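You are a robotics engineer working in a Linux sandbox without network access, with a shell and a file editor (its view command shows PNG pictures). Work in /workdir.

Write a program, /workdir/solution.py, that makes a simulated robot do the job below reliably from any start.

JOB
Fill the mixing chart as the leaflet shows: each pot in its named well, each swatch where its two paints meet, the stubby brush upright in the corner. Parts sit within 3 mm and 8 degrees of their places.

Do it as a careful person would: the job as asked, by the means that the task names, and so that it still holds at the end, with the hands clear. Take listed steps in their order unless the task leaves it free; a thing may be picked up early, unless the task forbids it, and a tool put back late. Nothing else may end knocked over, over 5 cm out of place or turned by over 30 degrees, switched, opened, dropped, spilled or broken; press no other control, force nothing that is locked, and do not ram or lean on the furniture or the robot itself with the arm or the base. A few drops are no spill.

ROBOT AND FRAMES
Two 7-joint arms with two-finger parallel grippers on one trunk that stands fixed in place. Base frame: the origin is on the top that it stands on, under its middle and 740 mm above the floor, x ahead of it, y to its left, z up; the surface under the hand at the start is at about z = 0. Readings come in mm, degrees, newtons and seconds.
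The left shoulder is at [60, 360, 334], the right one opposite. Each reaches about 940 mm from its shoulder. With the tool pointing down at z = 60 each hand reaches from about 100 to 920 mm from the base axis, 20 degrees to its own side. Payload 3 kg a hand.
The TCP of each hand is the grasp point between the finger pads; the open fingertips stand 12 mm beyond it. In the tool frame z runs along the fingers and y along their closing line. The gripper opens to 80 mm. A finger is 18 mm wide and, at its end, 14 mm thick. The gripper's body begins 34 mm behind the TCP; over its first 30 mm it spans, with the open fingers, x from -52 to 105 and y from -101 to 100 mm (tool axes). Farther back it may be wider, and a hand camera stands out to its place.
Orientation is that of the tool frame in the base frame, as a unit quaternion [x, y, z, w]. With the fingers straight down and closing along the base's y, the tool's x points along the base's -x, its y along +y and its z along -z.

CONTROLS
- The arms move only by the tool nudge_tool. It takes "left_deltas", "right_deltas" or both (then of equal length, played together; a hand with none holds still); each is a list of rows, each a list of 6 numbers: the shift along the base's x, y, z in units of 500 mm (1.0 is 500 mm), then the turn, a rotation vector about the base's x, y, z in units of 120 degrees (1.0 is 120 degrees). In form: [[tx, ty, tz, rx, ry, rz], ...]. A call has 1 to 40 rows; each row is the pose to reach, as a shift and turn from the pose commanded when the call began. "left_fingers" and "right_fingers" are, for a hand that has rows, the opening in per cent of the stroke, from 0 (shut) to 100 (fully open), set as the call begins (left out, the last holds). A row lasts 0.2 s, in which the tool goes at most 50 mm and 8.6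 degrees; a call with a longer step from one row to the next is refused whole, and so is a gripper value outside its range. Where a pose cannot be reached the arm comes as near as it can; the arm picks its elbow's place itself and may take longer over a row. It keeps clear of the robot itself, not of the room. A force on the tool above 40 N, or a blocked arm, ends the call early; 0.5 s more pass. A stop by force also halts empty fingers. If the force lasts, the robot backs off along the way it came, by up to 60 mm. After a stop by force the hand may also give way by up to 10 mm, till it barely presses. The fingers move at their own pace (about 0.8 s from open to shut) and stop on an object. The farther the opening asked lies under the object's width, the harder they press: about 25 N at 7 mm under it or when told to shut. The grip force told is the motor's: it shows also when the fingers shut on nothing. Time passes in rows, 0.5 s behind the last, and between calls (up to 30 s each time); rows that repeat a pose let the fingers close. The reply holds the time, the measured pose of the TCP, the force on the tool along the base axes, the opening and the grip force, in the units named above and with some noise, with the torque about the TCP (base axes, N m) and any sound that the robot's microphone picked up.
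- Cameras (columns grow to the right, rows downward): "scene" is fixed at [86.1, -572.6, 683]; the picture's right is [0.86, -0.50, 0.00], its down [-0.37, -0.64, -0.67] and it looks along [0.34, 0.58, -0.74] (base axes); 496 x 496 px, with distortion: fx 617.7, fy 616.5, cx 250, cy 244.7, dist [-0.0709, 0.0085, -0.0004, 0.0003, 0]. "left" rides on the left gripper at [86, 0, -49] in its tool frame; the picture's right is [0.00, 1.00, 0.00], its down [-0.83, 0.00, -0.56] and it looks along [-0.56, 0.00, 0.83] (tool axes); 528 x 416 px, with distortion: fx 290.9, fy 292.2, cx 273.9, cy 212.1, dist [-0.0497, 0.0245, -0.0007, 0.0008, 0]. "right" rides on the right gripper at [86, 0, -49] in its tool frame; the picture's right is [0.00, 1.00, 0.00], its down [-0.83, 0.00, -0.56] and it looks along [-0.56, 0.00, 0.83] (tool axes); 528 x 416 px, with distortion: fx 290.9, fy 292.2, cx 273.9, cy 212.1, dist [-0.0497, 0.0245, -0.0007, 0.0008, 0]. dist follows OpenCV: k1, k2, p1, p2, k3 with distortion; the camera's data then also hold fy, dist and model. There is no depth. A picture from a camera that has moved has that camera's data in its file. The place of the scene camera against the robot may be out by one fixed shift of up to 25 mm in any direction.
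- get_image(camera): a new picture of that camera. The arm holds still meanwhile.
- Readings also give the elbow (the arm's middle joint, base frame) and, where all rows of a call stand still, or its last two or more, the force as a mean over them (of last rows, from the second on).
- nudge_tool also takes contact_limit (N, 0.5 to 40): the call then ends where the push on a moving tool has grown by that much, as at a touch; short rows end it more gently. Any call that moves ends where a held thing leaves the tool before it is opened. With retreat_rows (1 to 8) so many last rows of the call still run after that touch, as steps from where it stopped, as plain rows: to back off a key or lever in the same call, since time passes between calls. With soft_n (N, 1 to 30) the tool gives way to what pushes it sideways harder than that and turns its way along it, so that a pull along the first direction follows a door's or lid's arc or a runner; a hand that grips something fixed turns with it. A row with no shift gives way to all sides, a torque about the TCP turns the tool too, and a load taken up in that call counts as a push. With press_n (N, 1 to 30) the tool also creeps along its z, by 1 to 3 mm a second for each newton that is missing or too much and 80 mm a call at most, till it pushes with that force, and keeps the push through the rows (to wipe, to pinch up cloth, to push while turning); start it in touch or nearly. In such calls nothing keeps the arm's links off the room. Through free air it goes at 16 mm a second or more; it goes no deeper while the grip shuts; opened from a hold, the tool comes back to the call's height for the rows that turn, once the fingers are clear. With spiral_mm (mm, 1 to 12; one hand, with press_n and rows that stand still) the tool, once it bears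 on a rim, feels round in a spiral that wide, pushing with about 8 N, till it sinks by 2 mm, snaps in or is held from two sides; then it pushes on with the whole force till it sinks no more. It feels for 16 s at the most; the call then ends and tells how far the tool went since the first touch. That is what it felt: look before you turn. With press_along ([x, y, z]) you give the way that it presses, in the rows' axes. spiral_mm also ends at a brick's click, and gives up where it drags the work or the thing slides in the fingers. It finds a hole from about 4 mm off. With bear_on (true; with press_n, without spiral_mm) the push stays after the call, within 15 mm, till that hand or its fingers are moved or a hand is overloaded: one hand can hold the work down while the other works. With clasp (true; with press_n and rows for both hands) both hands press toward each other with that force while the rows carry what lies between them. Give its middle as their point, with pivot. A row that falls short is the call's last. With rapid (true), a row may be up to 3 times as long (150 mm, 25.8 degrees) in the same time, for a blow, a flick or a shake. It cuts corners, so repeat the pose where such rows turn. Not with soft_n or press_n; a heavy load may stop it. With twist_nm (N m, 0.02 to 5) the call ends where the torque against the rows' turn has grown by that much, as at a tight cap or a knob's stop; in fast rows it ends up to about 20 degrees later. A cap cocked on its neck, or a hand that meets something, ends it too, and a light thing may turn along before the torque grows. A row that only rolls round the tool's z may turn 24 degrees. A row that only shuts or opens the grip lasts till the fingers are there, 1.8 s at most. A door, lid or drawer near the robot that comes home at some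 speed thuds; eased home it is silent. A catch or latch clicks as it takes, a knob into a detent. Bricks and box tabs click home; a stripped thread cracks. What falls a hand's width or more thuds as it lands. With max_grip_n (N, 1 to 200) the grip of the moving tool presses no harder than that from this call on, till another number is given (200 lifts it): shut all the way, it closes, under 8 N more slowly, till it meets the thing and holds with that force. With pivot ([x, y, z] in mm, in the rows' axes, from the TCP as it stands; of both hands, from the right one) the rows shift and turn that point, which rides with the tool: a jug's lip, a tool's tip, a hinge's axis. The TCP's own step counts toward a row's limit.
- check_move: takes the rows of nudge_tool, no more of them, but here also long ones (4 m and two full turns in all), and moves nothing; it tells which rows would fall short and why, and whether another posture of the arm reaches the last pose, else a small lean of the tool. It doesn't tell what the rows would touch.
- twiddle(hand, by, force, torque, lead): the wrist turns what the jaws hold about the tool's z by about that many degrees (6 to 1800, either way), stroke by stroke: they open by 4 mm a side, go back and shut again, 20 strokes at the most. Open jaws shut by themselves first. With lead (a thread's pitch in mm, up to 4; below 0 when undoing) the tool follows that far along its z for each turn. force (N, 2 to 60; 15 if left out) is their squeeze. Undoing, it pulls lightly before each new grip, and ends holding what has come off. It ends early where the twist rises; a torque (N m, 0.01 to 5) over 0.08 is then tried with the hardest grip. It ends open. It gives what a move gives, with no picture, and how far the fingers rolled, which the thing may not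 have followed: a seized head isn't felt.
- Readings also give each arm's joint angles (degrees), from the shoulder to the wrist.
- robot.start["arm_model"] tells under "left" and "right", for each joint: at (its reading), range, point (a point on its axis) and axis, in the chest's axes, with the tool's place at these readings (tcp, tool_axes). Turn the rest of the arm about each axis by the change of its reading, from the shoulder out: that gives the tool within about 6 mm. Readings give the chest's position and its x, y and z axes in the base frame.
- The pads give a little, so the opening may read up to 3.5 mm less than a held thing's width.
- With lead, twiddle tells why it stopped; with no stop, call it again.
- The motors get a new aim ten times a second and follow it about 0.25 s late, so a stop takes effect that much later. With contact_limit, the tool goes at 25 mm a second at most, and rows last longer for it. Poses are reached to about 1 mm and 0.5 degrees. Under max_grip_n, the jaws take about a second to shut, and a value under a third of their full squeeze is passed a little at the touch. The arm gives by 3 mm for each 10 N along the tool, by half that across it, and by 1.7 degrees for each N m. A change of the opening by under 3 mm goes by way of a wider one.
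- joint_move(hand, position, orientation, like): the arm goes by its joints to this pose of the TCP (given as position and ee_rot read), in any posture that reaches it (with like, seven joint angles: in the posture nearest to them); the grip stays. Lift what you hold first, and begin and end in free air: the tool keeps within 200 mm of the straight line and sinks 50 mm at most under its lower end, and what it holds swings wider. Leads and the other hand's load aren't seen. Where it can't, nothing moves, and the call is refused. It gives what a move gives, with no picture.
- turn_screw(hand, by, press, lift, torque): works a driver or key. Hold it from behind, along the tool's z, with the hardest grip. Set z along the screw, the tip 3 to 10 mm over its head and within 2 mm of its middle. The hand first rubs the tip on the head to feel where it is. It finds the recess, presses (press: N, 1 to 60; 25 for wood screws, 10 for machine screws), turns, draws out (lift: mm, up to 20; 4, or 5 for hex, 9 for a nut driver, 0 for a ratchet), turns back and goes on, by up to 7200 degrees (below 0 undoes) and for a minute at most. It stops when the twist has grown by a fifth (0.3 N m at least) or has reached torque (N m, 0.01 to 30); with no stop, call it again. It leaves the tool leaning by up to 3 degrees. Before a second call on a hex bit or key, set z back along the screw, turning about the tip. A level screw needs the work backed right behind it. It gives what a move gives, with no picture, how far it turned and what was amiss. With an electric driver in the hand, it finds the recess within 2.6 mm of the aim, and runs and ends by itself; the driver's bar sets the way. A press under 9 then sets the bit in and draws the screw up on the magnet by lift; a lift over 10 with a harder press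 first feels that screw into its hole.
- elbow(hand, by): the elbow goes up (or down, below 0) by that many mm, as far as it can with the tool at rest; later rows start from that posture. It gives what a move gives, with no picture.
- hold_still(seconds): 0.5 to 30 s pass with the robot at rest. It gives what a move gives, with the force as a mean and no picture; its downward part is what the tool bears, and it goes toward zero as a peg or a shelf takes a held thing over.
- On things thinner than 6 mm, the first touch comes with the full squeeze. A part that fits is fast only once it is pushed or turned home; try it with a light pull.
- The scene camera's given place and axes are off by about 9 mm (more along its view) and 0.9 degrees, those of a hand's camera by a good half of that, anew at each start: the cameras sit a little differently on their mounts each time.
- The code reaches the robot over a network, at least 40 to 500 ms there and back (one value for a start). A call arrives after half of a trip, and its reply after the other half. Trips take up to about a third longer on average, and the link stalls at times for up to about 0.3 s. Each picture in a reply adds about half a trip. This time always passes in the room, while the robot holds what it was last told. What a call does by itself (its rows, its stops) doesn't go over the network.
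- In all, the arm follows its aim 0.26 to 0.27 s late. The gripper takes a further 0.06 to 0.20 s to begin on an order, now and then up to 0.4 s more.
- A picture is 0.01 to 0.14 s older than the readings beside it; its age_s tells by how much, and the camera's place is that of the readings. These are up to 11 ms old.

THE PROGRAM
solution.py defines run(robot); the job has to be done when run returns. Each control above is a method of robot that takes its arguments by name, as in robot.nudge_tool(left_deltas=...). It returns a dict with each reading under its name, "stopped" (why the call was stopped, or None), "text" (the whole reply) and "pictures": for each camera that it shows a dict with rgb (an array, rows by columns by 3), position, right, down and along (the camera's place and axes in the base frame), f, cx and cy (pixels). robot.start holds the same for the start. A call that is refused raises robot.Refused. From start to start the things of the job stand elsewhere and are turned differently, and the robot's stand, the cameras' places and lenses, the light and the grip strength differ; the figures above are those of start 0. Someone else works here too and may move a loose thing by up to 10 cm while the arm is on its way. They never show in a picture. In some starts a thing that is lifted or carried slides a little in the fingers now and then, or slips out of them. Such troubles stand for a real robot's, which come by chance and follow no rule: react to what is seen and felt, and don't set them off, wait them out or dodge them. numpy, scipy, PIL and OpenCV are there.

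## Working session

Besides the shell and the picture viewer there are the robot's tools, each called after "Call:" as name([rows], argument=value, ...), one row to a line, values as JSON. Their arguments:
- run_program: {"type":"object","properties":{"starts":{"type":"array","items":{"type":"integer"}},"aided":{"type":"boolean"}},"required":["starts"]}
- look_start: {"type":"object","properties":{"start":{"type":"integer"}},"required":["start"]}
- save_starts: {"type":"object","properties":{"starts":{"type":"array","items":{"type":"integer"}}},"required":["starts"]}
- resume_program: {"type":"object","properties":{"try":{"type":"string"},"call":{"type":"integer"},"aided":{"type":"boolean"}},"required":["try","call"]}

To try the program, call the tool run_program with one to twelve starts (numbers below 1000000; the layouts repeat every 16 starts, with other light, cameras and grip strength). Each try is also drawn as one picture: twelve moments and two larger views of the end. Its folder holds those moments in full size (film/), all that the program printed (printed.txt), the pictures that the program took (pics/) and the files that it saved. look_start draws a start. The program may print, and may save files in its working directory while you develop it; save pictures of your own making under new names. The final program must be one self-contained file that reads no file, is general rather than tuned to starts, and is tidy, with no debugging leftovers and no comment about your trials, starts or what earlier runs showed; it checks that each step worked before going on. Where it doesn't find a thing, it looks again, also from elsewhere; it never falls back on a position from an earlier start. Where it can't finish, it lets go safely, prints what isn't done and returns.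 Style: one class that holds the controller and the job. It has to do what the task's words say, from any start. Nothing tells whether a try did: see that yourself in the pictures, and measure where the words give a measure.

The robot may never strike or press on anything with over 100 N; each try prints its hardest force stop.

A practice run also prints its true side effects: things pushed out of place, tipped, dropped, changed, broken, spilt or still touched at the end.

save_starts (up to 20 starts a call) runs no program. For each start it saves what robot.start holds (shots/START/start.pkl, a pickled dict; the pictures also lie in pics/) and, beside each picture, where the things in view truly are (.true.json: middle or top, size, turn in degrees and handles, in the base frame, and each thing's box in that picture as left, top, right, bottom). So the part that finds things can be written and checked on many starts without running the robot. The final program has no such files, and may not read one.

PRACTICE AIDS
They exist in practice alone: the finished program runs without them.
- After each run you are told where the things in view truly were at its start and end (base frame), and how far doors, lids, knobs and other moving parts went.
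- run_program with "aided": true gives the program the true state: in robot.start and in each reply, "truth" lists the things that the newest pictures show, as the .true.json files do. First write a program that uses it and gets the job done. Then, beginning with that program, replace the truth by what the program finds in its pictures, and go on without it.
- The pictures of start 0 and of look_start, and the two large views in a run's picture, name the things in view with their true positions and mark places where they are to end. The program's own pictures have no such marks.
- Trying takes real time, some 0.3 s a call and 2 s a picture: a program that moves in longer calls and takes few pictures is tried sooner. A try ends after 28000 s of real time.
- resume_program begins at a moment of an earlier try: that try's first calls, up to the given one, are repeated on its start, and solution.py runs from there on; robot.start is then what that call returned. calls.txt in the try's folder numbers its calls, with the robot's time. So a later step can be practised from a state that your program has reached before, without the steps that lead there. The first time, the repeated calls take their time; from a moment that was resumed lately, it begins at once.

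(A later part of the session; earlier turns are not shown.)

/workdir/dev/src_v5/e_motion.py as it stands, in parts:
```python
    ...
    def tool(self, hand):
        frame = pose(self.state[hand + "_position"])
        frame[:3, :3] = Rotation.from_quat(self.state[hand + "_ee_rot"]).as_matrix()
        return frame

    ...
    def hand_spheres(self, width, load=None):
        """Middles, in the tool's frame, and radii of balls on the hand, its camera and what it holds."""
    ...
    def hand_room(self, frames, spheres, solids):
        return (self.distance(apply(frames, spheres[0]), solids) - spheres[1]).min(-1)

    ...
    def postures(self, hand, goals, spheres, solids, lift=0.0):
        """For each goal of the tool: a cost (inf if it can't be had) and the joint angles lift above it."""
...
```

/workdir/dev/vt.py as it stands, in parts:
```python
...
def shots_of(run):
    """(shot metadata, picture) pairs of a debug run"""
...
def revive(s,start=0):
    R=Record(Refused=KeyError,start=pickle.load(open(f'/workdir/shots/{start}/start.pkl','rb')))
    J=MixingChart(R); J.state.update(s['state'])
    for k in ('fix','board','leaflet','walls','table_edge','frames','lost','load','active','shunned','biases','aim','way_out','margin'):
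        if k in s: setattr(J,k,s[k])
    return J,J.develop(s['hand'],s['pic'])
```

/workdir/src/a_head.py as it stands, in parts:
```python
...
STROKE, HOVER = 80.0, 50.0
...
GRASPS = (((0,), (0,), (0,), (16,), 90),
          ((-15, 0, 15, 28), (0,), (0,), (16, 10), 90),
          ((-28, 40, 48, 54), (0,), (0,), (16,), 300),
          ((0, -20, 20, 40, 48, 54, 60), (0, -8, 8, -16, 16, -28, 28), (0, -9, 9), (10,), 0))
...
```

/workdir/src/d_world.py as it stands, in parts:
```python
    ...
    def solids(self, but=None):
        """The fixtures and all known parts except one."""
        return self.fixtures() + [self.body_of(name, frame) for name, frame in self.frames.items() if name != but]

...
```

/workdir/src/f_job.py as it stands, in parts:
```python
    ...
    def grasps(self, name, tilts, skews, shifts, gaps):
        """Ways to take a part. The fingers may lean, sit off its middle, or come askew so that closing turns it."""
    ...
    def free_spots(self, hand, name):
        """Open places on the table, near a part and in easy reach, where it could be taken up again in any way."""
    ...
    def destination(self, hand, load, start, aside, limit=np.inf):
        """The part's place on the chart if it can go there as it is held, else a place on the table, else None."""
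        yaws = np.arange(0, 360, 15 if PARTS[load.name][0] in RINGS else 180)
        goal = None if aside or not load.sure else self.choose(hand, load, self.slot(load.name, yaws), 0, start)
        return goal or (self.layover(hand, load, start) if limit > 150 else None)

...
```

```bash
cd /workdir; grep -E "CAL" runs/019_start111/log.txt | cut -c1-170; for r in 111 110; do echo == $r; grep -E "PLAN|SEEK|TROUBLE|GAUGE|TRACK|INSERT" runs/019_start$r/log.txt | cut -c1-150 | cut -c1-5,19- | awk '{k=$2$3; c[k]++; if (c[k]<=7) print}' | head -42; done
```

```text
  51   94.1   103 CAL True 11 [350.29 119.37  22.02] -89.82 [array([-3.82, -1.38, 12.38,  0.3 ,  0.17, -0.24]), array([ 5.02,  1.57,  4.89, -0.13, -0.05,  0.39])]
  51   94.1   114 CAL True 11 [350.29 119.37  22.04] -89.82 [array([-3.83, -1.36, 12.36,  0.3 ,  0.18, -0.25]), array([ 5.02,  1.57,  4.88, -0.12, -0.05,  0.39])]
== 111
  78 PLAN yellow pot [114. 174.  17.] [ 0. -0.  1.] ('right', '[114.2 174.4  26. ] y90 t-0', 46, 'final', False)
  84 TRACK yellow pot loose ok [ 0.46  0.34 -0.    0.    0.    0.  ] sup 0.91
  94 SEEK yellow pot
 141 PLAN yellow pot [ 307. -381.   15.] [-1. -0. -0.] ('right', '[ 307.1 -380.7   16.8] y-87 t54', 51, 'layover', False)
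 147 TRACK yellow pot loose ok [-0.19  0.8   0.   -0.    0.   -0.08] sup 0.66
 154 GAUGE yellow pot SLID [ 0.7  1.4  3.2 -0.   0.   0.2] 0.76
 158 GAUGE yellow pot ok [-1.  -0.6  0.3 -0.  -0.  -0. ] 0.68
 164 TRACK yellow pot loose ok [ 2.56  0.03  0.   -0.   -0.   -0.11] sup 0.64
 164 PLAN yellow pot [ 603. -375.   15.] [-0.37 -0.93 -0.  ] ('right', '[ 603.2 -375.3   17.5] y93 t40', 46, 'layover', False)
 169 TRACK yellow pot loose ok [ 0.16 -0.27 -0.   -0.   -0.    0.64] sup 0.68
 177 GAUGE yellow pot ok [ 0.2 -0.8 -0.1 -0.2  1.3 -0.2] 0.59
 183 TRACK yellow pot loose LOST [ 3.24 -2.3   0.    0.   -0.    0.  ] sup 0.28
 183 SEEK yellow pot
 194 PLAN yellow pot [ 614. -385.   17.] [ 0. -0.  1.] ('right', '[ 614.3 -385.    26. ] y-60 t-0', 46, 'final', False)
 198 TRACK yellow pot loose ok [-0.08  0.28  0.   -0.    0.   -0.  ] sup 0.87
 206 GAUGE yellow pot ok [ 0.4  0.2  0.2 -0.   0.2  0. ] 0.81
 208 INSERT yellow pot right True 1 [-0.09 -0.24  0.24] [421.1 181.8  40.4] y0 t0
 212 TRACK yellow pot seated ok [-0.21 -0.33  0.   -0.   -0.    0.  ] sup 0.70
 212 PLAN black pot [564. 410.  17.] [-0.  0.  1.] ('left', '[564.1 410.2  26. ] y-15 t-0', 46, 'final', False)
 219 TRACK black pot loose ok [ 0.17  0.    0.   -0.    0.    0.  ] sup 0.83
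 229 SEEK black pot
 239 PLAN black pot [573. 579.  15.] [-1. -0.  0.] ('left', '[573.  578.7  15. ] y13 t-0', 51, 'layover', False)
 243 TRACK black pot loose ok [0.54 0.3  0.   0.   0.   0.84] sup 0.73
 250 GAUGE black pot ok [ 0.3 -0.2  0.2 -0.2  0.  -0.5] 0.68
 256 TRACK black pot loose ok [ 0.81  0.25  0.    0.    0.   -1.83] sup 0.63
 256 PLAN black pot [572. 583.  15.] [-1. -0. -0.] ('left', '[571.7 583.5  17.3] y102 t-28', 46, 'layover', False)
 261 TRACK black pot loose ok [ 7.18  3.38  0.   -0.   -0.    1.49] sup 0.90
 268 GAUGE black pot ok [ 0.9  1.4  0.2 -0.  -0.3  0. ] 0.87
 274 TRACK black pot loose ok [ 7.29 -5.42  0.    0.   -0.    0.  ] sup 0.59
 274 PLAN black pot [575. 577.  18.] [ 0. -0.  1.] ('left', '[575.5 576.8  26. ] y-17 t0', 46, 'final', False)
 278 TRACK black pot loose ok [ 2.22 -5.13  0.    0.   -0.   -0.  ] sup 0.88
 286 GAUGE black pot ok [-1.3  1.1 -0.  -0.2  0.4  0. ] 0.77
 288 INSERT black pot left True 1 [-0.04 -0.24  0.15] [421.2  -3.2  39.5] y-90 t0
 292 TRACK black pot seated ok [ 0.34 -0.03  0.    0.   -0.   -0.  ] sup 0.87
 292 PLAN white pot [478. 389.  17.] [0. 0. 1.] ('left', '[477.5 389.3  26. ] y-45 t-0', 46, 'final', False)
 297 TRACK white pot loose ok [-0.53 -0.15  0.    0.    0.    0.  ] sup 0.91
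 307 SEEK white pot
 317 PLAN white pot [563. 571.  15.] [-1.  0. -0.] ('left', '[563.4 571.4  15. ] y15 t0', 51, 'layover', False)
 321 TRACK white pot loose ok [1.01 0.08 0.   0.   0.   0.37] sup 0.68
 328 GAUGE white pot ok [ 0.3 -0.1 -0.1  0.  -0.  -0.2] 0.69
 334 TRACK white pot loose ok [ 2.01  0.57  0.   -0.   -0.    0.37] sup 0.59
 334 PLAN white pot [602. 464.  15.] [-1.  0.  0.] ('left', '[602. 464.  15.] y16 t0', 51, 'layover', False)
== 110
  76 PLAN yellow pot [273. 487.  17.] [-0. -0.  1.] ('left', '[272.7 487.4  26. ] y60 t28', 46, 'final', False)
  80 TRACK yellow pot loose ok [ 0.09 -0.24  0.    0.   -0.   -0.  ] sup 0.90
  89 SEEK yellow pot
 100 PLAN yellow pot [564. 595.  15.] [-1. -0. -0.] ('left', '[564.1 595.4  15. ] y-60 t-0', 51, 'layover', False)
 104 TRACK yellow pot loose ok [ 0.16 -0.62  0.   -0.    0.    0.22] sup 0.64
 111 GAUGE yellow pot ok [0.1 0.1 0.2 0.1 0.  0.6] 0.72
 117 TRACK yellow pot loose ok [ 0.03  0.24  0.    0.   -0.   -0.04] sup 0.64
 117 PLAN yellow pot [570. 599.  15.] [-1. -0. -0.] ('left', '[569.9 599.   15. ] y-59 t-0', 51, 'layover', False)
 121 TRACK yellow pot loose ok [-0.38 -0.18  0.   -0.    0.   -0.35] sup 0.65
 128 GAUGE yellow pot ok [ 0.5 -0.1  0.1  0.  -0.   0.3] 0.71
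 134 TRACK yellow pot loose ok [-0.02 -0.41  0.   -0.    0.    0.19] sup 0.66
 134 PLAN yellow pot [570. 598.  15.] [-1. -0.  0.] ('left', '[570.1 598.2  15. ] y-59 t0', 51, 'layover', False)
 138 TRACK yellow pot loose ok [ 0.33 -0.16  0.   -0.    0.    0.06] sup 0.62
 145 GAUGE yellow pot ok [ 0.8 -0.1 -0.   0.1 -0.   0.4] 0.74
 151 TRACK yellow pot loose ok [ 0.33 -0.76  0.   -0.    0.   -0.15] sup 0.65
 151 PLAN yellow pot [571. 599.  15.] [-1.   -0.01  0.  ] ('left', '[570.6 598.9  15. ] y-58 t0', 51, 'layover', False)
 162 GAUGE yellow pot ok [ 0.4  0.3 -0.1  0.1  0.   0.5] 0.75
 168 PLAN yellow pot [571. 599.  15.] [-1.   -0.01 -0.  ] ('left', '[570.7 598.6  15. ] y-59 t0', 51, 'layover', False)
 179 GAUGE yellow pot ok [ 0.6  0.2 -0.1 -0.  -0.   0.3] 0.74
 185 PLAN yellow pot [570. 598.  15.] [-1.   -0.01  0.  ] ('left', '[570.  598.5  15. ] y-58 t0', 51, 'layover', False)
 196 GAUGE yellow pot ok [ 0.5 -0.2  0.1  0.1  0.   0.3] 0.69
 213 GAUGE yellow pot ok [ 0.3 -0.1 -0.1  0.1  0.   0.4] 0.71
 406 PLAN black pot [387. 511.  17.] [-0. -0.  1.] ('left', '[386.9 511.4  26. ] y-60 t0', 46, 'final', False)
 410 TRACK black pot loose ok [ 0.14  0.67 -0.    0.   -0.   -0.  ] sup 0.78
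 420 SEEK black pot
 466 PLAN black pot [363. 566.  15.] [-1. -0.  0.] ('left', '[362.7 565.8  15. ] y89 t0', 51, 'layover', False)
 471 TRACK black pot loose ok [ 0.23  0.57 -0.   -0.   -0.    0.54] sup 0.64
 478 GAUGE black pot ok [ 2.2 -1.2  0.3 -0.2  0.  -0.9] 0.72
 484 TRACK black pot loose ok [-0.03  1.12  0.   -0.   -0.    0.55] sup 0.68
 484 PLAN black pot [389. 627.  15.] [-1.  0.  0.] ('left', '[389.2 627.4  17.3] y179 t-28', 46, 'layover', False)
 488 TRACK black pot loose ok [-0.66 -0.26  0.   -0.   -0.   -0.73] sup 0.78
 495 GAUGE black pot ok [ 2.2 -0.6  0.3  0.1 -0.4 -0.1] 0.87
 501 TRACK black pot loose LOST [ 6.14  2.03  0.   -0.   -0.    0.  ] sup 0.39
 501 SEEK black pot
 511 PLAN black pot [403. 629.  17.] [ 0. -0.  1.] ('left', '[403.2 629.1  26. ] y-30 t0', 46, 'final', False)
 515 TRACK black pot loose ok [-0.25  0.18  0.    0.    0.    0.  ] sup 0.82
 523 GAUGE black pot ok [-0.5  0.9 -0.1 -0.3  0.1  0. ] 0.74
 529 INSERT black pot left True 3 [ 1.53 -0.41  0.01] [422.3  49.1  40.4] y-105 t-0
 533 TRACK black pot seated ok [ 0.67  0.89 -0.    0.    0.    0.  ] sup 0.81
 533 PLAN white pot [457. 508.  17.] [-0.  0.  1.] ('left', '[457.3 508.3  26. ] y-165 t-28', 46, 'final', False)
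 538 TRACK white pot loose ok [-0.05 -0.12 -0.    0.    0.   -0.  ] sup 0.84
 547 SEEK white pot
```

```bash
cd /workdir; cat > /tmp/b.py <<'E'
exec(open('/workdir/dev/vt.py').read())
cv2.setNumThreads(1)
def desc(T): return 'y%.0f t%.0f'%(np.degrees(np.arctan2(-T[0,1],T[1,1])),np.degrees(np.arctan2(T[2,0],-T[2,2])))
S=shots_of('019_start110'); s=[s for s in S if s['n']>=134][0]
J,_=revive(s,14); name='yellow pot'; print(J.frames[name],J.walls)
print([p.round() for p in J.free_spots('left',name)])
for r,(*var,_) in enumerate(GRASPS[:3]):
    G=[g for g in J.grasps(name,*var) if g.opening==46]
    tools=np.array([g.tool for g in G])
    for h in ('left',):
        c,q=J.postures(h,tools,J.hand_spheres(46),J.solids(),HOVER)
        for g,ci,qi in zip(G,c,q):
            d=J.destination(h,g.load,qi,False) if ci<np.inf else None
            print(r,h,desc(g.tool),'dot %.2f'%(g.tool[:3,2]@J.frames[name][:3,2]),'room %.0f'%J.hand_room(g.tool,J.hand_spheres(46),J.solids()),round(ci,0),d and (round(d.cost),d.frame[2,2].round(2),d.frame[:2,3].round()))
E
python3 /tmp/b.py
```

```text
[[ -0.     0.52  -0.85 570.14]
 [  0.    -0.85  -0.52 598.57]
 [ -1.    -0.    -0.    15.  ]
 [  0.     0.     0.     1.  ]] [np.float64(742.8668923241678), np.float64(768.4235986857693)]
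[array([570., 598.,   0.]), array([600., 538.,   0.]), array([510., 628.,   0.]), array([420., 628.,   0.])]
0 left y-149 t0 dot 0.00 room 3 7.0 (307, np.float64(-0.0), array([570., 598.]))
0 left y31 t0 dot 0.00 room 3 7.0 (307, np.float64(-0.0), array([570., 598.]))
1 left y-149 t-15 dot 0.26 room 3 7.0 (307, np.float64(-0.0), array([570., 598.]))
1 left y-149 t0 dot 0.00 room 3 7.0 (307, np.float64(-0.0), array([570., 598.]))
1 left y-149 t15 dot -0.26 room 3 11.0 (311, np.float64(-0.0), array([570., 598.]))
1 left y-149 t28 dot -0.47 room 3 26.0 (326, np.float64(-0.0), array([570., 598.]))
1 left y31 t-15 dot -0.26 room 3 11.0 (202, np.float64(0.93), array([570., 598.]))
1 left y31 t0 dot 0.00 room 3 7.0 (307, np.float64(-0.0), array([570., 598.]))
1 left y31 t15 dot 0.26 room 3 7.0 (307, np.float64(-0.0), array([570., 598.]))
1 left y31 t28 dot 0.47 room 3 8.0 (308, np.float64(-0.0), array([570., 598.]))
2 left y-149 t-28 dot 0.47 room 3 8.0 (308, np.float64(-0.0), array([570., 598.]))
2 left y-149 t40 dot -0.64 room 3 inf None
2 left y-149 t48 dot -0.74 room 3 inf None
2 left y-149 t54 dot -0.81 room 3 inf None
2 left y31 t-28 dot -0.47 room -7 inf None
2 left y31 t40 dot 0.64 room 3 30.0 (321, np.float64(-0.0), array([570., 598.]))
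2 left y31 t48 dot 0.74 room -4 inf None
2 left y31 t54 dot 0.81 room -15 inf None
```

```bash
cd /workdir; ls; wc -l src/*; cat build.sh; cat /tmp/sc.py; cat /tmp/b.py
```

```text
__pycache__
build.sh
dev
mont.py
pics
runs
shots
solution.py
src
start0
  131 src/a_head.py
   17 src/b_init.py
  254 src/c_vision.py
  243 src/d_world.py
  264 src/e_motion.py
  447 src/f_job.py
   94 src/z_debug.py
    2 src/z_final.py
 1452 total
#!/bin/bash
cd /workdir/src; cat [a-y]_*.py z_${1:-debug}.py $2 > ../solution.py; python3 -m py_compile ../solution.py && wc -l ../solution.py
class Scene(Debug):
    axial = False
    def closing_lines(self, name):
        L = super().closing_lines(name)
        if self.axial and PARTS[name][0] == 'pot' and abs(self.frames[name][2, 2]) < .5: return [l for l in L if l[1] == 35]
        return L
    def pick(self, plan):
        super().pick(plan); self.axial = False
    def run(self):
        self.get_ready()
        for name in ('yellow pot', 'black pot', 'white pot'):
            try:
                plan = self.plan(name); self.pick(plan); h = plan.hand
                line = (pose() @ inv(self.load.grip))[:3, 1]; F = []
                for a in (55, -55):
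                    T = moved(pose(), np.r_[0, 0, 0, line * a]); T = raised(T, -self.lowest('pot', T))
                    F += [pose(s, np.arange(0, 360, 30)) @ raised(T, 12) for s in self.free_spots(h, name)[:2]]
                g = self.choose(h, self.load, np.concatenate(F), 1, self.joints(h))
                self.travel(h, raised(g.frame @ inv(self.load.grip), HOVER), g.joints)
                self.let_go()
            except self.troubles as t: self.report(t)
            self.axial = True
            self.place(name)
        self.finish()
def run(robot):
    J = Scene(robot)
    try: J.run()
    except Exception: J.log(traceback.format_exc()); print('CRASH', traceback.format_exc()[-400:])
    pickle.dump(J.shots, open('shots.pkl', 'wb'))
    print('calls', J.n, J.events[:14])
exec(open('/workdir/dev/vt.py').read())
cv2.setNumThreads(1)
def desc(T): return 'y%.0f t%.0f'%(np.degrees(np.arctan2(-T[0,1],T[1,1])),np.degrees(np.arctan2(T[2,0],-T[2,2])))
S=shots_of('019_start110'); s=[s for s in S if s['n']>=134][0]
J,_=revive(s,14); name='yellow pot'; print(J.frames[name],J.walls)
print([p.round() for p in J.free_spots('left',name)])
for r,(*var,_) in enumerate(GRASPS[:3]):
    G=[g for g in J.grasps(name,*var) if g.opening==46]
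    tools=np.array([g.tool for g in G])
    for h in ('left',):
        c,q=J.postures(h,tools,J.hand_spheres(46),J.solids(),HOVER)
        for g,ci,qi in zip(G,c,q):
            d=J.destination(h,g.load,qi,False) if ci<np.inf else None
            print(r,h,desc(g.tool),'dot %.2f'%(g.tool[:3,2]@J.frames[name][:3,2]),'room %.0f'%J.hand_room(g.tool,J.hand_spheres(46),J.solids()),round(ci,0),d and (round(d.cost),d.frame[2,2].round(2),d.frame[:2,3].round()))
```

```bash
cd /workdir; cat src/a_head.py src/b_init.py src/f_job.py
```

```text
"""Fills the paint mixing chart with two arms, guided by the cameras on the hands.

Lengths are in mm and angles in degrees. A frame is a 4 x 4 pose, in the base frame unless its name says otherwise.
"""
from itertools import product
from types import SimpleNamespace as Record

import cv2
import numpy as np
from numpy.linalg import inv, norm
from scipy.optimize import least_squares, linear_sum_assignment
from scipy.sparse.csgraph import dijkstra
from scipy.spatial.transform import Rotation

HANDS = {"left": 1, "right": -1}
UP = np.array([0.0, 0.0, 1.0])
DOWN = np.diag([-1.0, 1.0, -1.0, 1.0])
STROKE, HOVER = 80.0, 50.0

# The chart's frame lies in the middle of its top, with x to the reader's right and y away from the reader.
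BOARD = np.array([320.0, 228.0, 22.0])
DEPTH, PLAY = 8.0, 1.15
COLUMNS, ROWS, CORNER = (-62, 0, 62, 124), (18, -32, -82), (-125, 70)

# The leaflet's frame lies in the middle of its lower edge. Its panels form a cross of two rectangles (middle, size).
LEAFLET, LEAN, LEDGE = (420.0, 300.0), 30.0, 6.0
PANELS = (((0, 137.5, 0), (134, 262)), ((0, 137.5, 0), (402, 88)))

# A part's frame lies in its middle, with z up. A swatch is drawn by rectangles (height, what they lack of its size),
# a round part by rings (height, radius, whether an edge shows there).
SIZE = {"swatch": np.array([44.0, 22.0, 20.0]), "pot": np.array([30.0, 30.0, 35.0]),
        "brush": np.array([20.0, 20.0, 80.0])}
RECTANGLES = ((0.4, 1.0), (5.4, 0.15), (19.8, 0.3))
RINGS = {"pot": ((1.8, 14.6, 1), (26.6, 15.1, 1), (34.1, 15.05, 1), (34.6, 13.4, 1)),
         "brush": ((1.3, 10.0, 1), (32, 9.9, 0), (45.8, 8.6, 1), (61.8, 8.65, 1), (80, 9.05, 1))}
GRIP_HEIGHT = {"swatch": 21.5, "pot": 26.0, "brush": 53.0}

# Rounds of ever more awkward grasps: the fingers' tilts, skews, shifts and gaps, and the cost that ends the search.
GRASPS = (((0,), (0,), (0,), (16,), 90),
          ((-15, 0, 15, 28), (0,), (0,), (16, 10), 90),
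          ((-28, 40, 48, 54), (0,), (0,), (16,), 300),
          ((0, -20, 20, 40, 48, 54, 60), (0, -8, 8, -16, 16, -28, 28), (0, -9, 9), (10,), 0))

# The leaflet's steps: kind, place on the chart, and colour in linear light against the table's.
PARTS = {
    "yellow pot": ("pot", (COLUMNS[0], CORNER[1]), (4.4, 2.35, 0.01)),
    "magenta pot": ("pot", (COLUMNS[1], CORNER[1]), (3.6, 0.1, 1.15)),
    "green pot": ("pot", (COLUMNS[2], CORNER[1]), (0.01, 0.92, 0.26)),
    "black pot": ("pot", (COLUMNS[3], CORNER[1]), (0.02, 0.02, 0.02)),
    "white pot": ("pot", (CORNER[0], ROWS[0]), (3.9, 3.8, 3.6)),
    "blue pot": ("pot", (CORNER[0], ROWS[1]), (0.01, 0.48, 2.9)),
    "red pot": ("pot", (CORNER[0], ROWS[2]), (3.8, 0.06, 0.01)),
    "cream swatch": ("swatch", (COLUMNS[0], ROWS[0]), (3.7, 2.95, 1.25)),
    "pale pink swatch": ("swatch", (COLUMNS[1], ROWS[0]), (3.75, 1.75, 2.35)),
    "mint swatch": ("swatch", (COLUMNS[2], ROWS[0]), (1.07, 2.6, 1.67)),
    "grey swatch": ("swatch", (COLUMNS[3], ROWS[0]), (0.95, 0.96, 1.03)),
    "leaf green swatch": ("swatch", (COLUMNS[0], ROWS[1]), (0.24, 1.4, 0.03)),
    "violet swatch": ("swatch", (COLUMNS[1], ROWS[1]), (0.63, 0.12, 1.62)),
    "teal swatch": ("swatch", (COLUMNS[2], ROWS[1]), (0.01, 1.16, 1.3)),
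    "navy swatch": ("swatch", (COLUMNS[3], ROWS[1]), (0.02, 0.1, 0.6)),
    "orange swatch": ("swatch", (COLUMNS[0], ROWS[2]), (3.8, 0.8, 0.02)),
    "crimson swatch": ("swatch", (COLUMNS[1], ROWS[2]), (2.9, 0.03, 0.25)),
    "brown swatch": ("swatch", (COLUMNS[2], ROWS[2]), (1.07, 0.36, 0.02)),
    "maroon swatch": ("swatch", (COLUMNS[3], ROWS[2]), (0.52, 0.01, 0.04)),
    "brush": ("brush", CORNER, (2.4, 1.15, 0.08)),
}
PAINT, WOOD, LID, STEEL, BRISTLE = (np.nan,) * 3, (1.7, 0.95, 0.3), (3.3, 3.2, 2.9), (1.1, 1.1, 1.1), (2.2, 1.45, 0.45)


def pose(place=(0, 0, 0), yaw=0, pitch=0, roll=0):
    """Frames from places and angles; arrays give a stack of them."""
    angles = np.stack(np.broadcast_arrays(yaw, pitch, roll), -1)
    frame = np.tile(np.eye(4), np.broadcast_shapes(np.shape(place)[:-1], angles.shape[:-1]) + (1, 1))
    frame[..., :3, :3] = Rotation.from_euler("ZYX", angles, degrees=True).as_matrix()
    frame[..., :3, 3] = place
    return frame


def apply(frame, points):
    return np.asarray(points, float) @ np.swapaxes(frame[..., :3, :3], -1, -2) + frame[..., None, :3, 3]


def moved(frame, step):
    """The frame shifted by step[:3] and turned about its own origin by the rotation vector step[3:]."""
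    result = frame.copy()
    result[:3, :3] = Rotation.from_rotvec(step[3:], degrees=True).as_matrix() @ frame[:3, :3]
    result[:3, 3] += step[:3]
    return result


def between(start, end):
    """The step that moves one frame into the other."""
    turn = Rotation.from_matrix(end[..., :3, :3] @ np.swapaxes(start[..., :3, :3], -1, -2))
    return np.concatenate([end[..., :3, 3] - start[..., :3, 3], turn.as_rotvec(degrees=True)], -1)


def raised(frame, height):
    return pose(UP * height) @ frame


def level_axes(tool):
    """Level axes across and along the fingers' closing line, and the upright."""
    across = unit(np.cross(UP, tool[:3, 1]))
    return np.c_[across, np.cross(UP, across), UP]


def bearing(vector):
    return np.degrees(np.arctan2(vector[1], vector[0]))


def unit(vectors):
    return vectors / (norm(vectors, axis=-1, keepdims=True) + 1e-12)


def grid(*axes):
    return np.stack(np.meshgrid(*axes, indexing="ij"), -1).reshape(-1, len(axes)).astype(float)


def span(reach, step):
    return np.arange(-reach, reach + step / 2, step)


def solid(frame, size, radius=0.0, pad=0.0):
    """A box whose upright edges are rounded by radius, to be kept clear of by pad."""
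    return Record(frame=frame, half=np.asarray(size, float) / 2, radius=radius, pad=pad)


def block(low, high, **shape):
    return solid(pose(np.add(low, high) / 2), np.subtract(high, low), **shape)


class MixingChart:
    """Sees the table, plans the arms' moves and fills the chart in the leaflet's order."""

    def __init__(self, robot):
        self.robot = robot
        self.troubles = (RuntimeError, ValueError, robot.Refused)
        self.state = dict(robot.start)
        self.models = {hand: {key: np.array(value, float) for key, value in robot.start["arm_model"][hand].items()}
                       for hand in HANDS}
        self.shapes, self.skins = self.draw_shapes(), self.draw_skins()
        self.fix = {hand: pose() for hand in HANDS}
        self.camera = inv(self.tool("right")) @ self.develop("right", robot.start["pictures"]["right"]).mount
        self.board = self.leaflet = None
        self.walls, self.table_edge, self.margin = [680.0, 540.0], -700.0, 25.0
        self.frames, self.lost, self.shunned, self.biases = {}, {}, [], {}
        self.active = self.load = self.aim = self.way_out = None

    # ---- Getting to know the table ----

    def find_board(self):
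        """Looks from high up, from one place after another, until the board shows, and gives that view."""
        for x, y in product((330, 450), (50, -250, 350)):
            for view in self.look_at((x, y, 0), 450, slant=10, hand="right"):
                seen = self.spot_board(view, pose((x, y, BOARD[2]), -90), 160, 30)
                if seen is not None:
                    self.move_board(seen)
                    return view
        raise RuntimeError("the board is not in sight")

    def find_room(self):
        """Finds the leaflet, and gives the views ahead, to the right and to the left that show the room."""
        middle, ahead = self.board[:3, 3] * (1, 1, 0), []
        for yaw in (0, -25, 25):
            ahead += self.look_at(middle + (230, 0, 60), 480, yaw, 38, "right")
            self.leaflet = self.spot_leaflet(ahead)
            if self.leaflet is not None:
                return (ahead, self.look_at((450, middle[1] - 450, 0), 500, -20, 20, "right"),
                        self.look_at((400, middle[1] + 450, 0), 500, 60, 30, "left"))
        raise RuntimeError("the leaflet is not in sight")

    def measure_room(self, ahead, right, left):
        """Measures the leaflet, the walls behind it and to the left, and the table's open edge on the right."""
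        leaflet, middle = self.spot_leaflet(ahead), self.board[1, 3]
        self.leaflet = self.leaflet if leaflet is None else leaflet
        back = self.spot_line(ahead + right, pose(grid(np.arange(self.leaflet[0, 3] + 100, 1100, 2), middle, 0), 90))
        edge = self.spot_line(right, pose(grid(380, np.arange(middle - 250, -1100, -3), 0)))
        side = self.spot_line(left, pose(grid(380, np.arange(middle + 250, 1200, 3), 0)))
        self.walls = [self.walls[0] if back is None else back[0], self.walls[1] if side is None else side[1]]
        self.table_edge = self.table_edge if edge is None else edge[1] + 15

    def study_board(self, views):
        """Adds views of the board by both cameras to the given ones, until they agree on where it is."""
        for turn in (0, 20):
            for hand, side in HANDS.items():
                for yaw, slant, distance in ((0, 0, 300), (70, 25, 230), (-70, 25, 230), (0, 35, 220), (0, -15, 210)):
                    views += self.look_at(self.board[:3, 3], distance, (yaw + turn) * side, slant, hand)
            self.calibrate(views, 32)
            if self.calibrate(views, 8):
                return
        raise RuntimeError("the views of the board do not agree")

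    def get_ready(self):
        """Raises the hands, finds board and room, calibrates both cameras on the board and surveys the table."""
        lifts = {hand: np.outer(np.linspace(0.1, 1, 10), [0, 0, (420 - self.tool(hand)[2, 3]) / 500, 0, 0, 0])
                 for hand in HANDS}
        self.call("nudge_tool", **{hand + "_deltas": rows.tolist() for hand, rows in lifts.items()})
        self.park("left")
        views, room = [self.find_board()], self.find_room()
        self.measure_room(*room)
        self.study_board(views)
        views += sum(room, [])
        self.correct(views)
        self.measure_room(*room)
        self.margin = 7.0
        for yaw, slant in ((0, 5), (40, 20)):
            if len(self.frames) < len(PARTS):
                self.survey(views, yaw, slant)
        self.sort_names(views)

    def survey(self, views, yaw, slant):
        """Adds views of the whole table to the given ones, and finds the parts that are not known in them."""
        for y, x in product(np.linspace(self.table_edge + 180, self.walls[1] - 200, 4), (self.walls[0] - 240, 200)):
            views += self.look_at((x, y, 0), 340, yaw, slant * np.sign(x - 300))
        tiles = self.table_points(36)
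        tiles = tiles[~self.over_board(tiles, -10)]
        self.scan(views, sorted(tiles, key=lambda tile: -self.clutter(tile, views)), 0.1)

    def seek(self, name, near, turn=0):
        """Finds a part again: from three sides around where it last was, then farther out, then all over."""
        views = []
        for distance, reach in ((230, 110), (340, 220)):
            for yaw, slant in ((0, 5), (65, 28), (-65, 28)):
                views += self.look_at((*near[:2], 0), distance, yaw + turn, slant)
            self.follow_board(views[-3:])
            self.review(views[-3:])
            self.scan(views, self.tiles(near, reach), 0.45)
            self.scan(views, self.tiles(near, min(reach, 150)), 0.25, tumbled=True)
            if name in self.frames:
                return
        self.survey(views, 30 + turn, 15)

    def follow_board(self, views):
        """Follows the board as it is nudged about and lines up the views that show it; False if they miss it."""
        parts = [self.body_of(*item) for item in self.frames.items()]
        sightings = [(view, self.spot_board(view, self.board, 10, 2, parts, (9, 9, 0.5, 0.2, 0.2, 4)))
                     for view in views if self.support("board", self.board[None], [view], parts)[1] > 40]
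        found = [(view, seen) for view, seen in sightings if seen is not None]
        if found:
            self.move_board(found[0][1])
        for view, seen in found[1:]:
            view.frame = found[0][1] @ inv(seen) @ view.frame
        return bool(found) or not sightings

    def check_board(self, views):
        if not self.follow_board(views):
            self.lost["board"] = self.board[:3, 3]
            raise RuntimeError("the board is not where it was")

    # ---- Choosing grasps and places ----

    def closing_lines(self, name):
        """The directions along which the fingers can close on a part, each with the part's width there."""
        kind, frame = PARTS[name][0], self.frames[name]
        size, axes = SIZE[kind], frame[:3, :3]
        if kind == "swatch":
            return [(axes[:, i] * side, size[i]) for i, side in product(range(3), (-1, 1)) if abs(axes[2, i]) < 0.72]
        if abs(frame[2, 2]) > 0.95:
            return [(line, size[0]) for line in (frame @ pose(yaw=np.arange(0, 360, 15)))[:, :3, 0]]
        lines = [(unit(np.cross(axes[:, 2], UP)), size[0])]
        if kind == "pot" and abs(frame[2, 2]) < 0.5:
            lines.append((axes[:, 2], size[2]))
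        return [(line * side, width) for (line, width), side in product(lines, (-1, 1))]

    def grasp_point(self, name, tilt):
        """Where the TCP takes a part: with the fingertips clear of what it lies on, and of the board once it sits."""
        kind, frame = PARTS[name][0], self.frames[name]
        upright, bottom = frame[2, 2] > 0.8, self.lowest(kind, frame)
        point = frame[:3, 3] + frame[:3, 2] * (GRIP_HEIGHT[kind] - SIZE[kind][2] / 2) * (upright or kind == "brush")
        floor = max(bottom + upright * (DEPTH - 1), BOARD[2] - 1 if self.over_board(point, 5) else 0)
        tips = 12 * np.cos(np.radians(tilt)) + 9 * np.sin(np.radians(abs(tilt)))
        point[2] = max(point[2], floor + tips + 2.5, 2 * frame[2, 3] - bottom - 27)
        return point

    def grasps(self, name, tilts, skews, shifts, gaps):
        """Ways to take a part. The fingers may lean, sit off its middle, or come askew so that closing turns it."""
        kind, frame, options = PARTS[name][0], self.frames[name], []
        standing = kind in RINGS and abs(frame[2, 2]) > 0.95
        points = {tilt: self.grasp_point(name, tilt) for tilt in tilts}
        for line, width in self.closing_lines(name):
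            fingers, slope = unit(line * line[2] - UP), np.degrees(np.arcsin(line[2]))
            axes = pose()
            axes[:3, :3] = np.c_[np.cross(line, fingers), line, fingers]
            length = norm(axes[:3, 0] @ frame[:3, :3] * SIZE[kind])
            turns = [(skew, 0) for skew in skews if abs(skew) <= 0.75 * length * (not standing)]
            turns += [(0, slope)] * int(abs(slope) > 6)
            offsets = np.unique(np.clip(shifts, *max(length / 2 - 11, 4.5) * np.array([-1, 1])))
            lifts = (0, 5) if standing and len(shifts) > 1 else (0,)
            for tilt, (skew, roll), shift, lift, gap in product(tilts, turns, offsets, lifts, gaps):
                square = pose(points[tilt] + UP * lift) @ axes @ pose((shift, 0, 0))
< truncated lines 291-303 >
...e_edge, 100) + np.minimum(points[:, 0], 220)
        merit += np.minimum(np.minimum(*feet.values()), 260) - np.maximum(feet[hand], 560)
        merit -= 0.1 * norm(points - self.frames[name][:3, 3], axis=1)
        for _ in range(4):
            spots.append(points[merit.argmax()])
            merit[norm(points - spots[-1], axis=1) < 65] = -np.inf
        return spots

    def choose(self, hand, load, frames, costs, start):
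        """The cheapest of the frames at which the hand can leave its load, or None."""
        tools, solids = frames @ inv(load.grip), self.solids(load.name)
        strains, postures = self.postures(hand, tools, self.hand_spheres(load.width + 8), solids, HOVER)
        totals = costs + strains + 0.08 * abs(postures - start).sum(1)
        best = totals.argmin()
        goal = Record(frame=frames[best], joints=postures[best], cost=totals[best], final=not np.any(costs))
        return goal if goal.cost < np.inf else None

    def layover(self, hand, load, start):
        """Where to set a part down for a new grasp: turned toward upright if it can be, else flat, else as it is."""
        kind, loose = PARTS[load.name][0], pose(-self.frames[load.name][:3, 3]) @ self.frames[load.name]
        frame = self.settled(kind, loose)
        line, options = (frame @ inv(load.grip))[:3, 1], [(400, raised(loose, 10 - self.lowest(kind, loose)))]
        for turn, whole in ((0, 0), (90, 90), (-90, -90), (68, 90), (-68, -90)):
            if not turn or (frame[2, 2] < 0.7 and load.sure and (turn == whole or kind != "brush")):
                rest, turned = (moved(frame, np.r_[0, 0, 0, line * angle]) for angle in (whole, turn))
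                options.append((150 * (1 - rest[2, 2]) + abs(whole - turn), raised(turned, -self.lowest(kind, turned))))
        spots, yaws = self.free_spots(hand, load.name), np.arange(0, 360, 30)
        for cost, turned in sorted(options, key=lambda option: option[0]):
            frames = np.concatenate([pose(spot, yaws) @ turned for spot in spots])
            choice = self.choose(hand, load, frames, 150 + cost + 12 * np.arange(len(spots)).repeat(len(yaws)), start)
            if choice:
                return choice
        return None

    def destination(self, hand, load, start, aside, limit=np.inf):
        """The part's place on the chart if it can go there as it is held, else a place on the table, else None."""
        yaws = np.arange(0, 360, 15 if PARTS[load.name][0] in RINGS else 180)
        goal = None if aside or not load.sure else self.choose(hand, load, self.slot(load.name, yaws), 0, start)
        return goal or (self.layover(hand, load, start) if limit > 150 else None)

    def plan(self, name, aside=False):
        """The best hand and grasp for a part, judged by both the taking and the leaving, or None."""
        solids, best, limit = self.solids(), None, np.inf
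        for *variants, enough in GRASPS:
            grasps = self.grasps(name, *variants)
            for hand, opening in product(HANDS, sorted({grasp.opening for grasp in grasps})):
                group = [grasp for grasp in grasps if grasp.opening == opening]
                tools, spheres = np.array([grasp.tool for grasp in group]), self.hand_spheres(opening)
                costs, postures = self.postures(hand, tools, spheres, solids, HOVER)
                costs += [grasp.cost for grasp in group] + 0.03 * abs(postures - self.joints(hand)).sum(1)
                costs += 5 * np.clip(6 - self.hand_room(tools, spheres, self.solids(name)[1:]), 0, 6)
                costs += 8 * (hand != self.active) + 0.06 * max(0, -HANDS[hand] * tools[0, 1, 3])
                for i in np.argsort(costs)[:3]:
                    load, left = group[i].load, limit - costs[i] if costs[i] < limit else 0
                    goal = left and self.destination(hand, load, postures[i], aside, left)
                    if goal and goal.cost < left:
                        best = Record(hand=hand, joints=postures[i], aside=aside, final=goal.final, **vars(group[i]))
                        limit = costs[i] + goal.cost
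            if limit < enough + 150 * aside:
                break
        return best

    def make_way(self, name, spot, seated):
        """A plan that sets aside the nearest other part around a spot, or None; placed ones only if seated is set."""
        gaps = {other: norm(frame[:2, 3] - spot[:2]) + 45 * self.seated(other)
                for other, frame in self.frames.items() if other != name and (seated or not self.seated(other))}
        plans = (self.plan(other, aside=True) for other in sorted(gaps, key=gaps.get) if gaps[other] < 125)
        return next(filter(None, plans), None)

    def next_step(self, name, staged):
        """A plan for the part itself, or for another that is in its way, or None."""
        place = self.slot(name)[:3, 3]
        if not self.vacant(name):
            return self.make_way(name, place, False)
        plan = self.plan(name)
        if not plan:
            return self.make_way(name, self.frames[name][:3, 3], self.over_board(self.frames[name][:3, 3]))
        return staged and not plan.final and self.make_way(name, place, False) or plan

    # ---- Handling ----

    def pick(self, plan):
        """Looks at the part from just above, grasps it and lifts it."""
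        hand, name = plan.hand, plan.load.name
        before, above = self.frames[name], raised(plan.tool, HOVER)
        self.travel(hand, above, plan.joints)
        self.set_fingers(plan.opening)
        self.review([self.look()], [name])
        if self.lost:
            raise RuntimeError(f"not where it was: {', '.join(self.lost)}")
        tool = self.frames[name] @ inv(before) @ plan.tool
        if self.hand_room(tool, self.hand_spheres(plan.opening), self.solids()) < -1.5:
            raise RuntimeError(f"the hand has no room at the {name}")
        self.way_out = raised(tool, HOVER)
        stopped = self.slide(self.way_out) or self.slide(tool, contact_limit=5)
        if not stopped and norm(between(self.tool(hand), tool)) < 3.5:
            self.set_fingers(0)
            width, held = self.state[hand + "_width"] + 0.7, inv(self.tool(hand))
            if -5.5 < width - plan.load.width < 9:
                sure = width < plan.load.width + 1.5
                grip = pose((held @ tool)[:3, 3] * (1, 0, 1)) @ plan.load.grip if sure else held @ self.frames[name]
                self.load = Record(name=name, width=max(width, plan.load.width), grip=grip, sure=sure)
                self.rise()
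                return
            self.set_fingers(width + 8)
        self.shunned.append((hand, above))
        self.lose(name)
        raise RuntimeError(f"the fingers got no hold of the {name}")

    def rise(self):
        """Brings the hand back up the way it came down."""
        if self.way_out is not None:
            self.slide(raised(self.aim, self.way_out[2, 3] - self.aim[2, 3]))
            self.way_out = None

    def gauge(self, view):
        """Measures how the part sits between the fingers, if it shows; tells whether it has slid there."""
        name, tool = self.load.name, self.tool(view.hand)
        kind, axes = PARTS[name][0], level_axes(tool)
        guess, _ = self.search(kind, self.frames[name][None], [view], [], grid(span(2, 1), span(1.5, 0.75), 0) @ axes.T)
        kept, support = self.fit(kind, guess, [view], [], (2, 1.5, 0.3, 0.5, 1, 1), axes)
        frame, best, pads = kept, support + 0.06, apply(tool, grid((-7, 0, 7), 0, (0, 5, 10)))
        for angle in span(36, 6):
            frames = [moved(kept, np.r_[axes @ (x, 0, z), axes[:, 1] * angle])
                      for x, z in grid(span(8, 4), np.arange(-16, 7, 2))]
            start, _ = self.search(kind, np.array(frames), [view], [], grid(span(2, 1), span(0.7, 0.7), 0) @ axes.T)
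            found, merit = self.fit(kind, start, [view], [], (2, 1.5, 2, 0.5, 4, 1), axes)
            change = norm(between(kept, found) * np.repeat([1, 0.7], 3))
            held = self.distance(pads, [solid(found, SIZE[kind])]).min() < 0
            if held and change > 1.5 and merit - 0.004 * change > best:
                frame, best = found, merit - 0.004 * change
        if best < 0.5:
            self.load.sure = False
            return False
        self.frames[name], self.load.grip = frame, inv(tool) @ frame
        return frame is not kept

    def insert(self, slot):
        """Lowers the held part into its place, feeling for it where it meets the rim; tells whether it went in."""
        name, tool = self.load.name, slot @ inv(self.load.grip)
        axes, offsets = level_axes(tool), grid(span(4, 0.25), span(4, 0.25), 0)
        bias = self.biases.setdefault((self.active, PARTS[name][0]), np.zeros(3))
        belief = np.exp(-norm((offsets - bias) / (2, 1.1, 1), axis=1) ** 2)
        for _ in range(4):
            aim = pose(axes @ offsets[belief.argmax()]) @ tool
            if self.slide(raised(aim, DEPTH + 3.5), contact_limit=6):
                return False
            if not self.slide(raised(aim, -2.5), 2.5, contact_limit=3.5):
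                self.load.sure = False
                return False
            *landed, height = (self.frames[name] - slot)[:3, 3] @ axes
            if height < 3:
                bias[:2] += 0.4 * (landed - bias[:2])
                return True
            belief *= 1 - 0.9 * np.exp(-(norm(offsets[:, :2] - landed, axis=1) / 0.9) ** 2)
        self.nudge(np.zeros((2, 6)), press_n=3, spiral_mm=4, press_along=[0, 0, -1])
        self.aim = self.tool(self.active)
        return self.frames[name][2, 3] - slot[2, 3] < 3

    def set_down(self):
        """Lowers the held part straight down until it touches; tells whether it did."""
        name = self.load.name
        rest = raised(self.aim, -self.lowest(PARTS[name][0], self.frames[name]))
        return bool(self.slide(raised(rest, 6), contact_limit=4) or self.slide(raised(rest, -20), 2.5, contact_limit=3))

    def release(self):
        width, self.load = self.state[self.active + "_width"], None
        self.set_fingers(width + 8.5)
        self.rise()

    def deliver(self, aside):
        """Takes the held part to its place or to a free spot on the table, lets go there and checks the result."""
        hand, name, misses = self.active, self.load.name, 0
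        for _ in range(6):
            goal = self.destination(hand, self.load, self.joints(hand), aside or misses > 1)
            if not goal:
                break
            self.travel(hand, raised(goal.frame @ inv(self.load.grip), HOVER), goal.joints)
            view, board = self.look(), self.board
            if self.gauge(view) or (goal.final and not self.load.sure):
                continue
            if goal.final:
                self.check_board([view])
            frame, self.way_out = self.board @ inv(board) @ goal.frame, self.aim
            if self.insert(frame) if goal.final else self.set_down():
                self.release()
                self.frames[name] = frame if goal.final else self.settled(PARTS[name][0], self.frames[name])
                view = self.look()
                if goal.final:
                    self.check_board([view])
                self.review([view], [name])
                return
            misses += 1
            self.rise()
        raise RuntimeError(f"the {name} could not be left where it should")

    def let_go(self):
        """Lowers the held part straight down until it rests, and opens the fingers there."""
        name, self.way_out = self.load.name, self.aim
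        self.set_down()
        self.release()
        self.lose(name)

    # ---- The job ----

    def recover(self):
        """Gets back to a safe state: the hand up and empty, and everything found that was lost."""
        self.rise()
        if self.load:
            try:
                self.deliver(aside=True)
            except RuntimeError:
                if self.load:
                    self.let_go()
        if self.lost.pop("board", None) is not None:
            self.find_board()
        for _ in range(3):
            if self.lost:
                name = next(iter(self.lost))
                self.seek(name, self.lost[name])
                self.lost.pop(name, None)

    def place(self, name):
        """Brings one part to its place, over as many grasps as it takes."""
        last, staged = self.board[:3, 3], False
        for attempt in range(18):
            try:
                last = self.lost.get(name, last)
                self.recover()
                if self.seated(name):
                    return
                if name not in self.frames:
                    self.seek(name, last, 30 * (attempt % 3 - 1))
                    if name not in self.frames:
                        return
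                    continue
                frame, plan = self.frames[name], self.next_step(name, staged and self.frames[name][2, 2] > 0.9)
                if not plan:
                    return
                self.pick(plan)
                self.deliver(plan.aside)
                staged = not plan.final and frame[2, 2] > 0.9
            except self.troubles as trouble:
                self.report(trouble)

    def fill(self):
        """Places the parts in the leaflet's order, going back for any that had to make way."""
        given_up = []
        for _ in range(2 * len(PARTS)):
            waiting = [name for name in PARTS if not self.seated(name) and name not in given_up]
            if not waiting:
                return
            self.place(waiting[0])
            if not self.seated(waiting[0]):
                given_up.append(waiting[0])

    def inspect(self):
        """Looks over the whole chart from three sides and checks each part that is taken to be in its place."""
        views = []
        for yaw, slant in ((0, 5), (60, 25), (-60, 25)):
            views += self.look_at(self.board[:3, 3], 270, yaw, slant)
        self.check_board(views)
        self.review(views, [name for name in PARTS if self.seated(name)], 0.3)
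        self.sort_names(views)

    @staticmethod
    def report(trouble):
        print(f"Trouble: {trouble}.")

    def finish(self):
        """Lets go, clears the hands away and tells what is not done."""
        for step in (self.rise, lambda: self.load and self.let_go(), lambda: self.active and self.park(self.active)):
            try:
                step()
            except self.troubles as trouble:
                self.report(trouble)
        missing = [name for name in PARTS if not self.seated(name)]
        print(f"Not in place: {', '.join(missing)}." if missing else "The chart is complete.")

    def run(self):
        try:
            self.get_ready()
            for _ in range(3):
                self.fill()
                self.inspect()
                if all(map(self.seated, PARTS)):
                    break
        except self.troubles as trouble:
            self.report(trouble)
        finally:
            self.finish()
```

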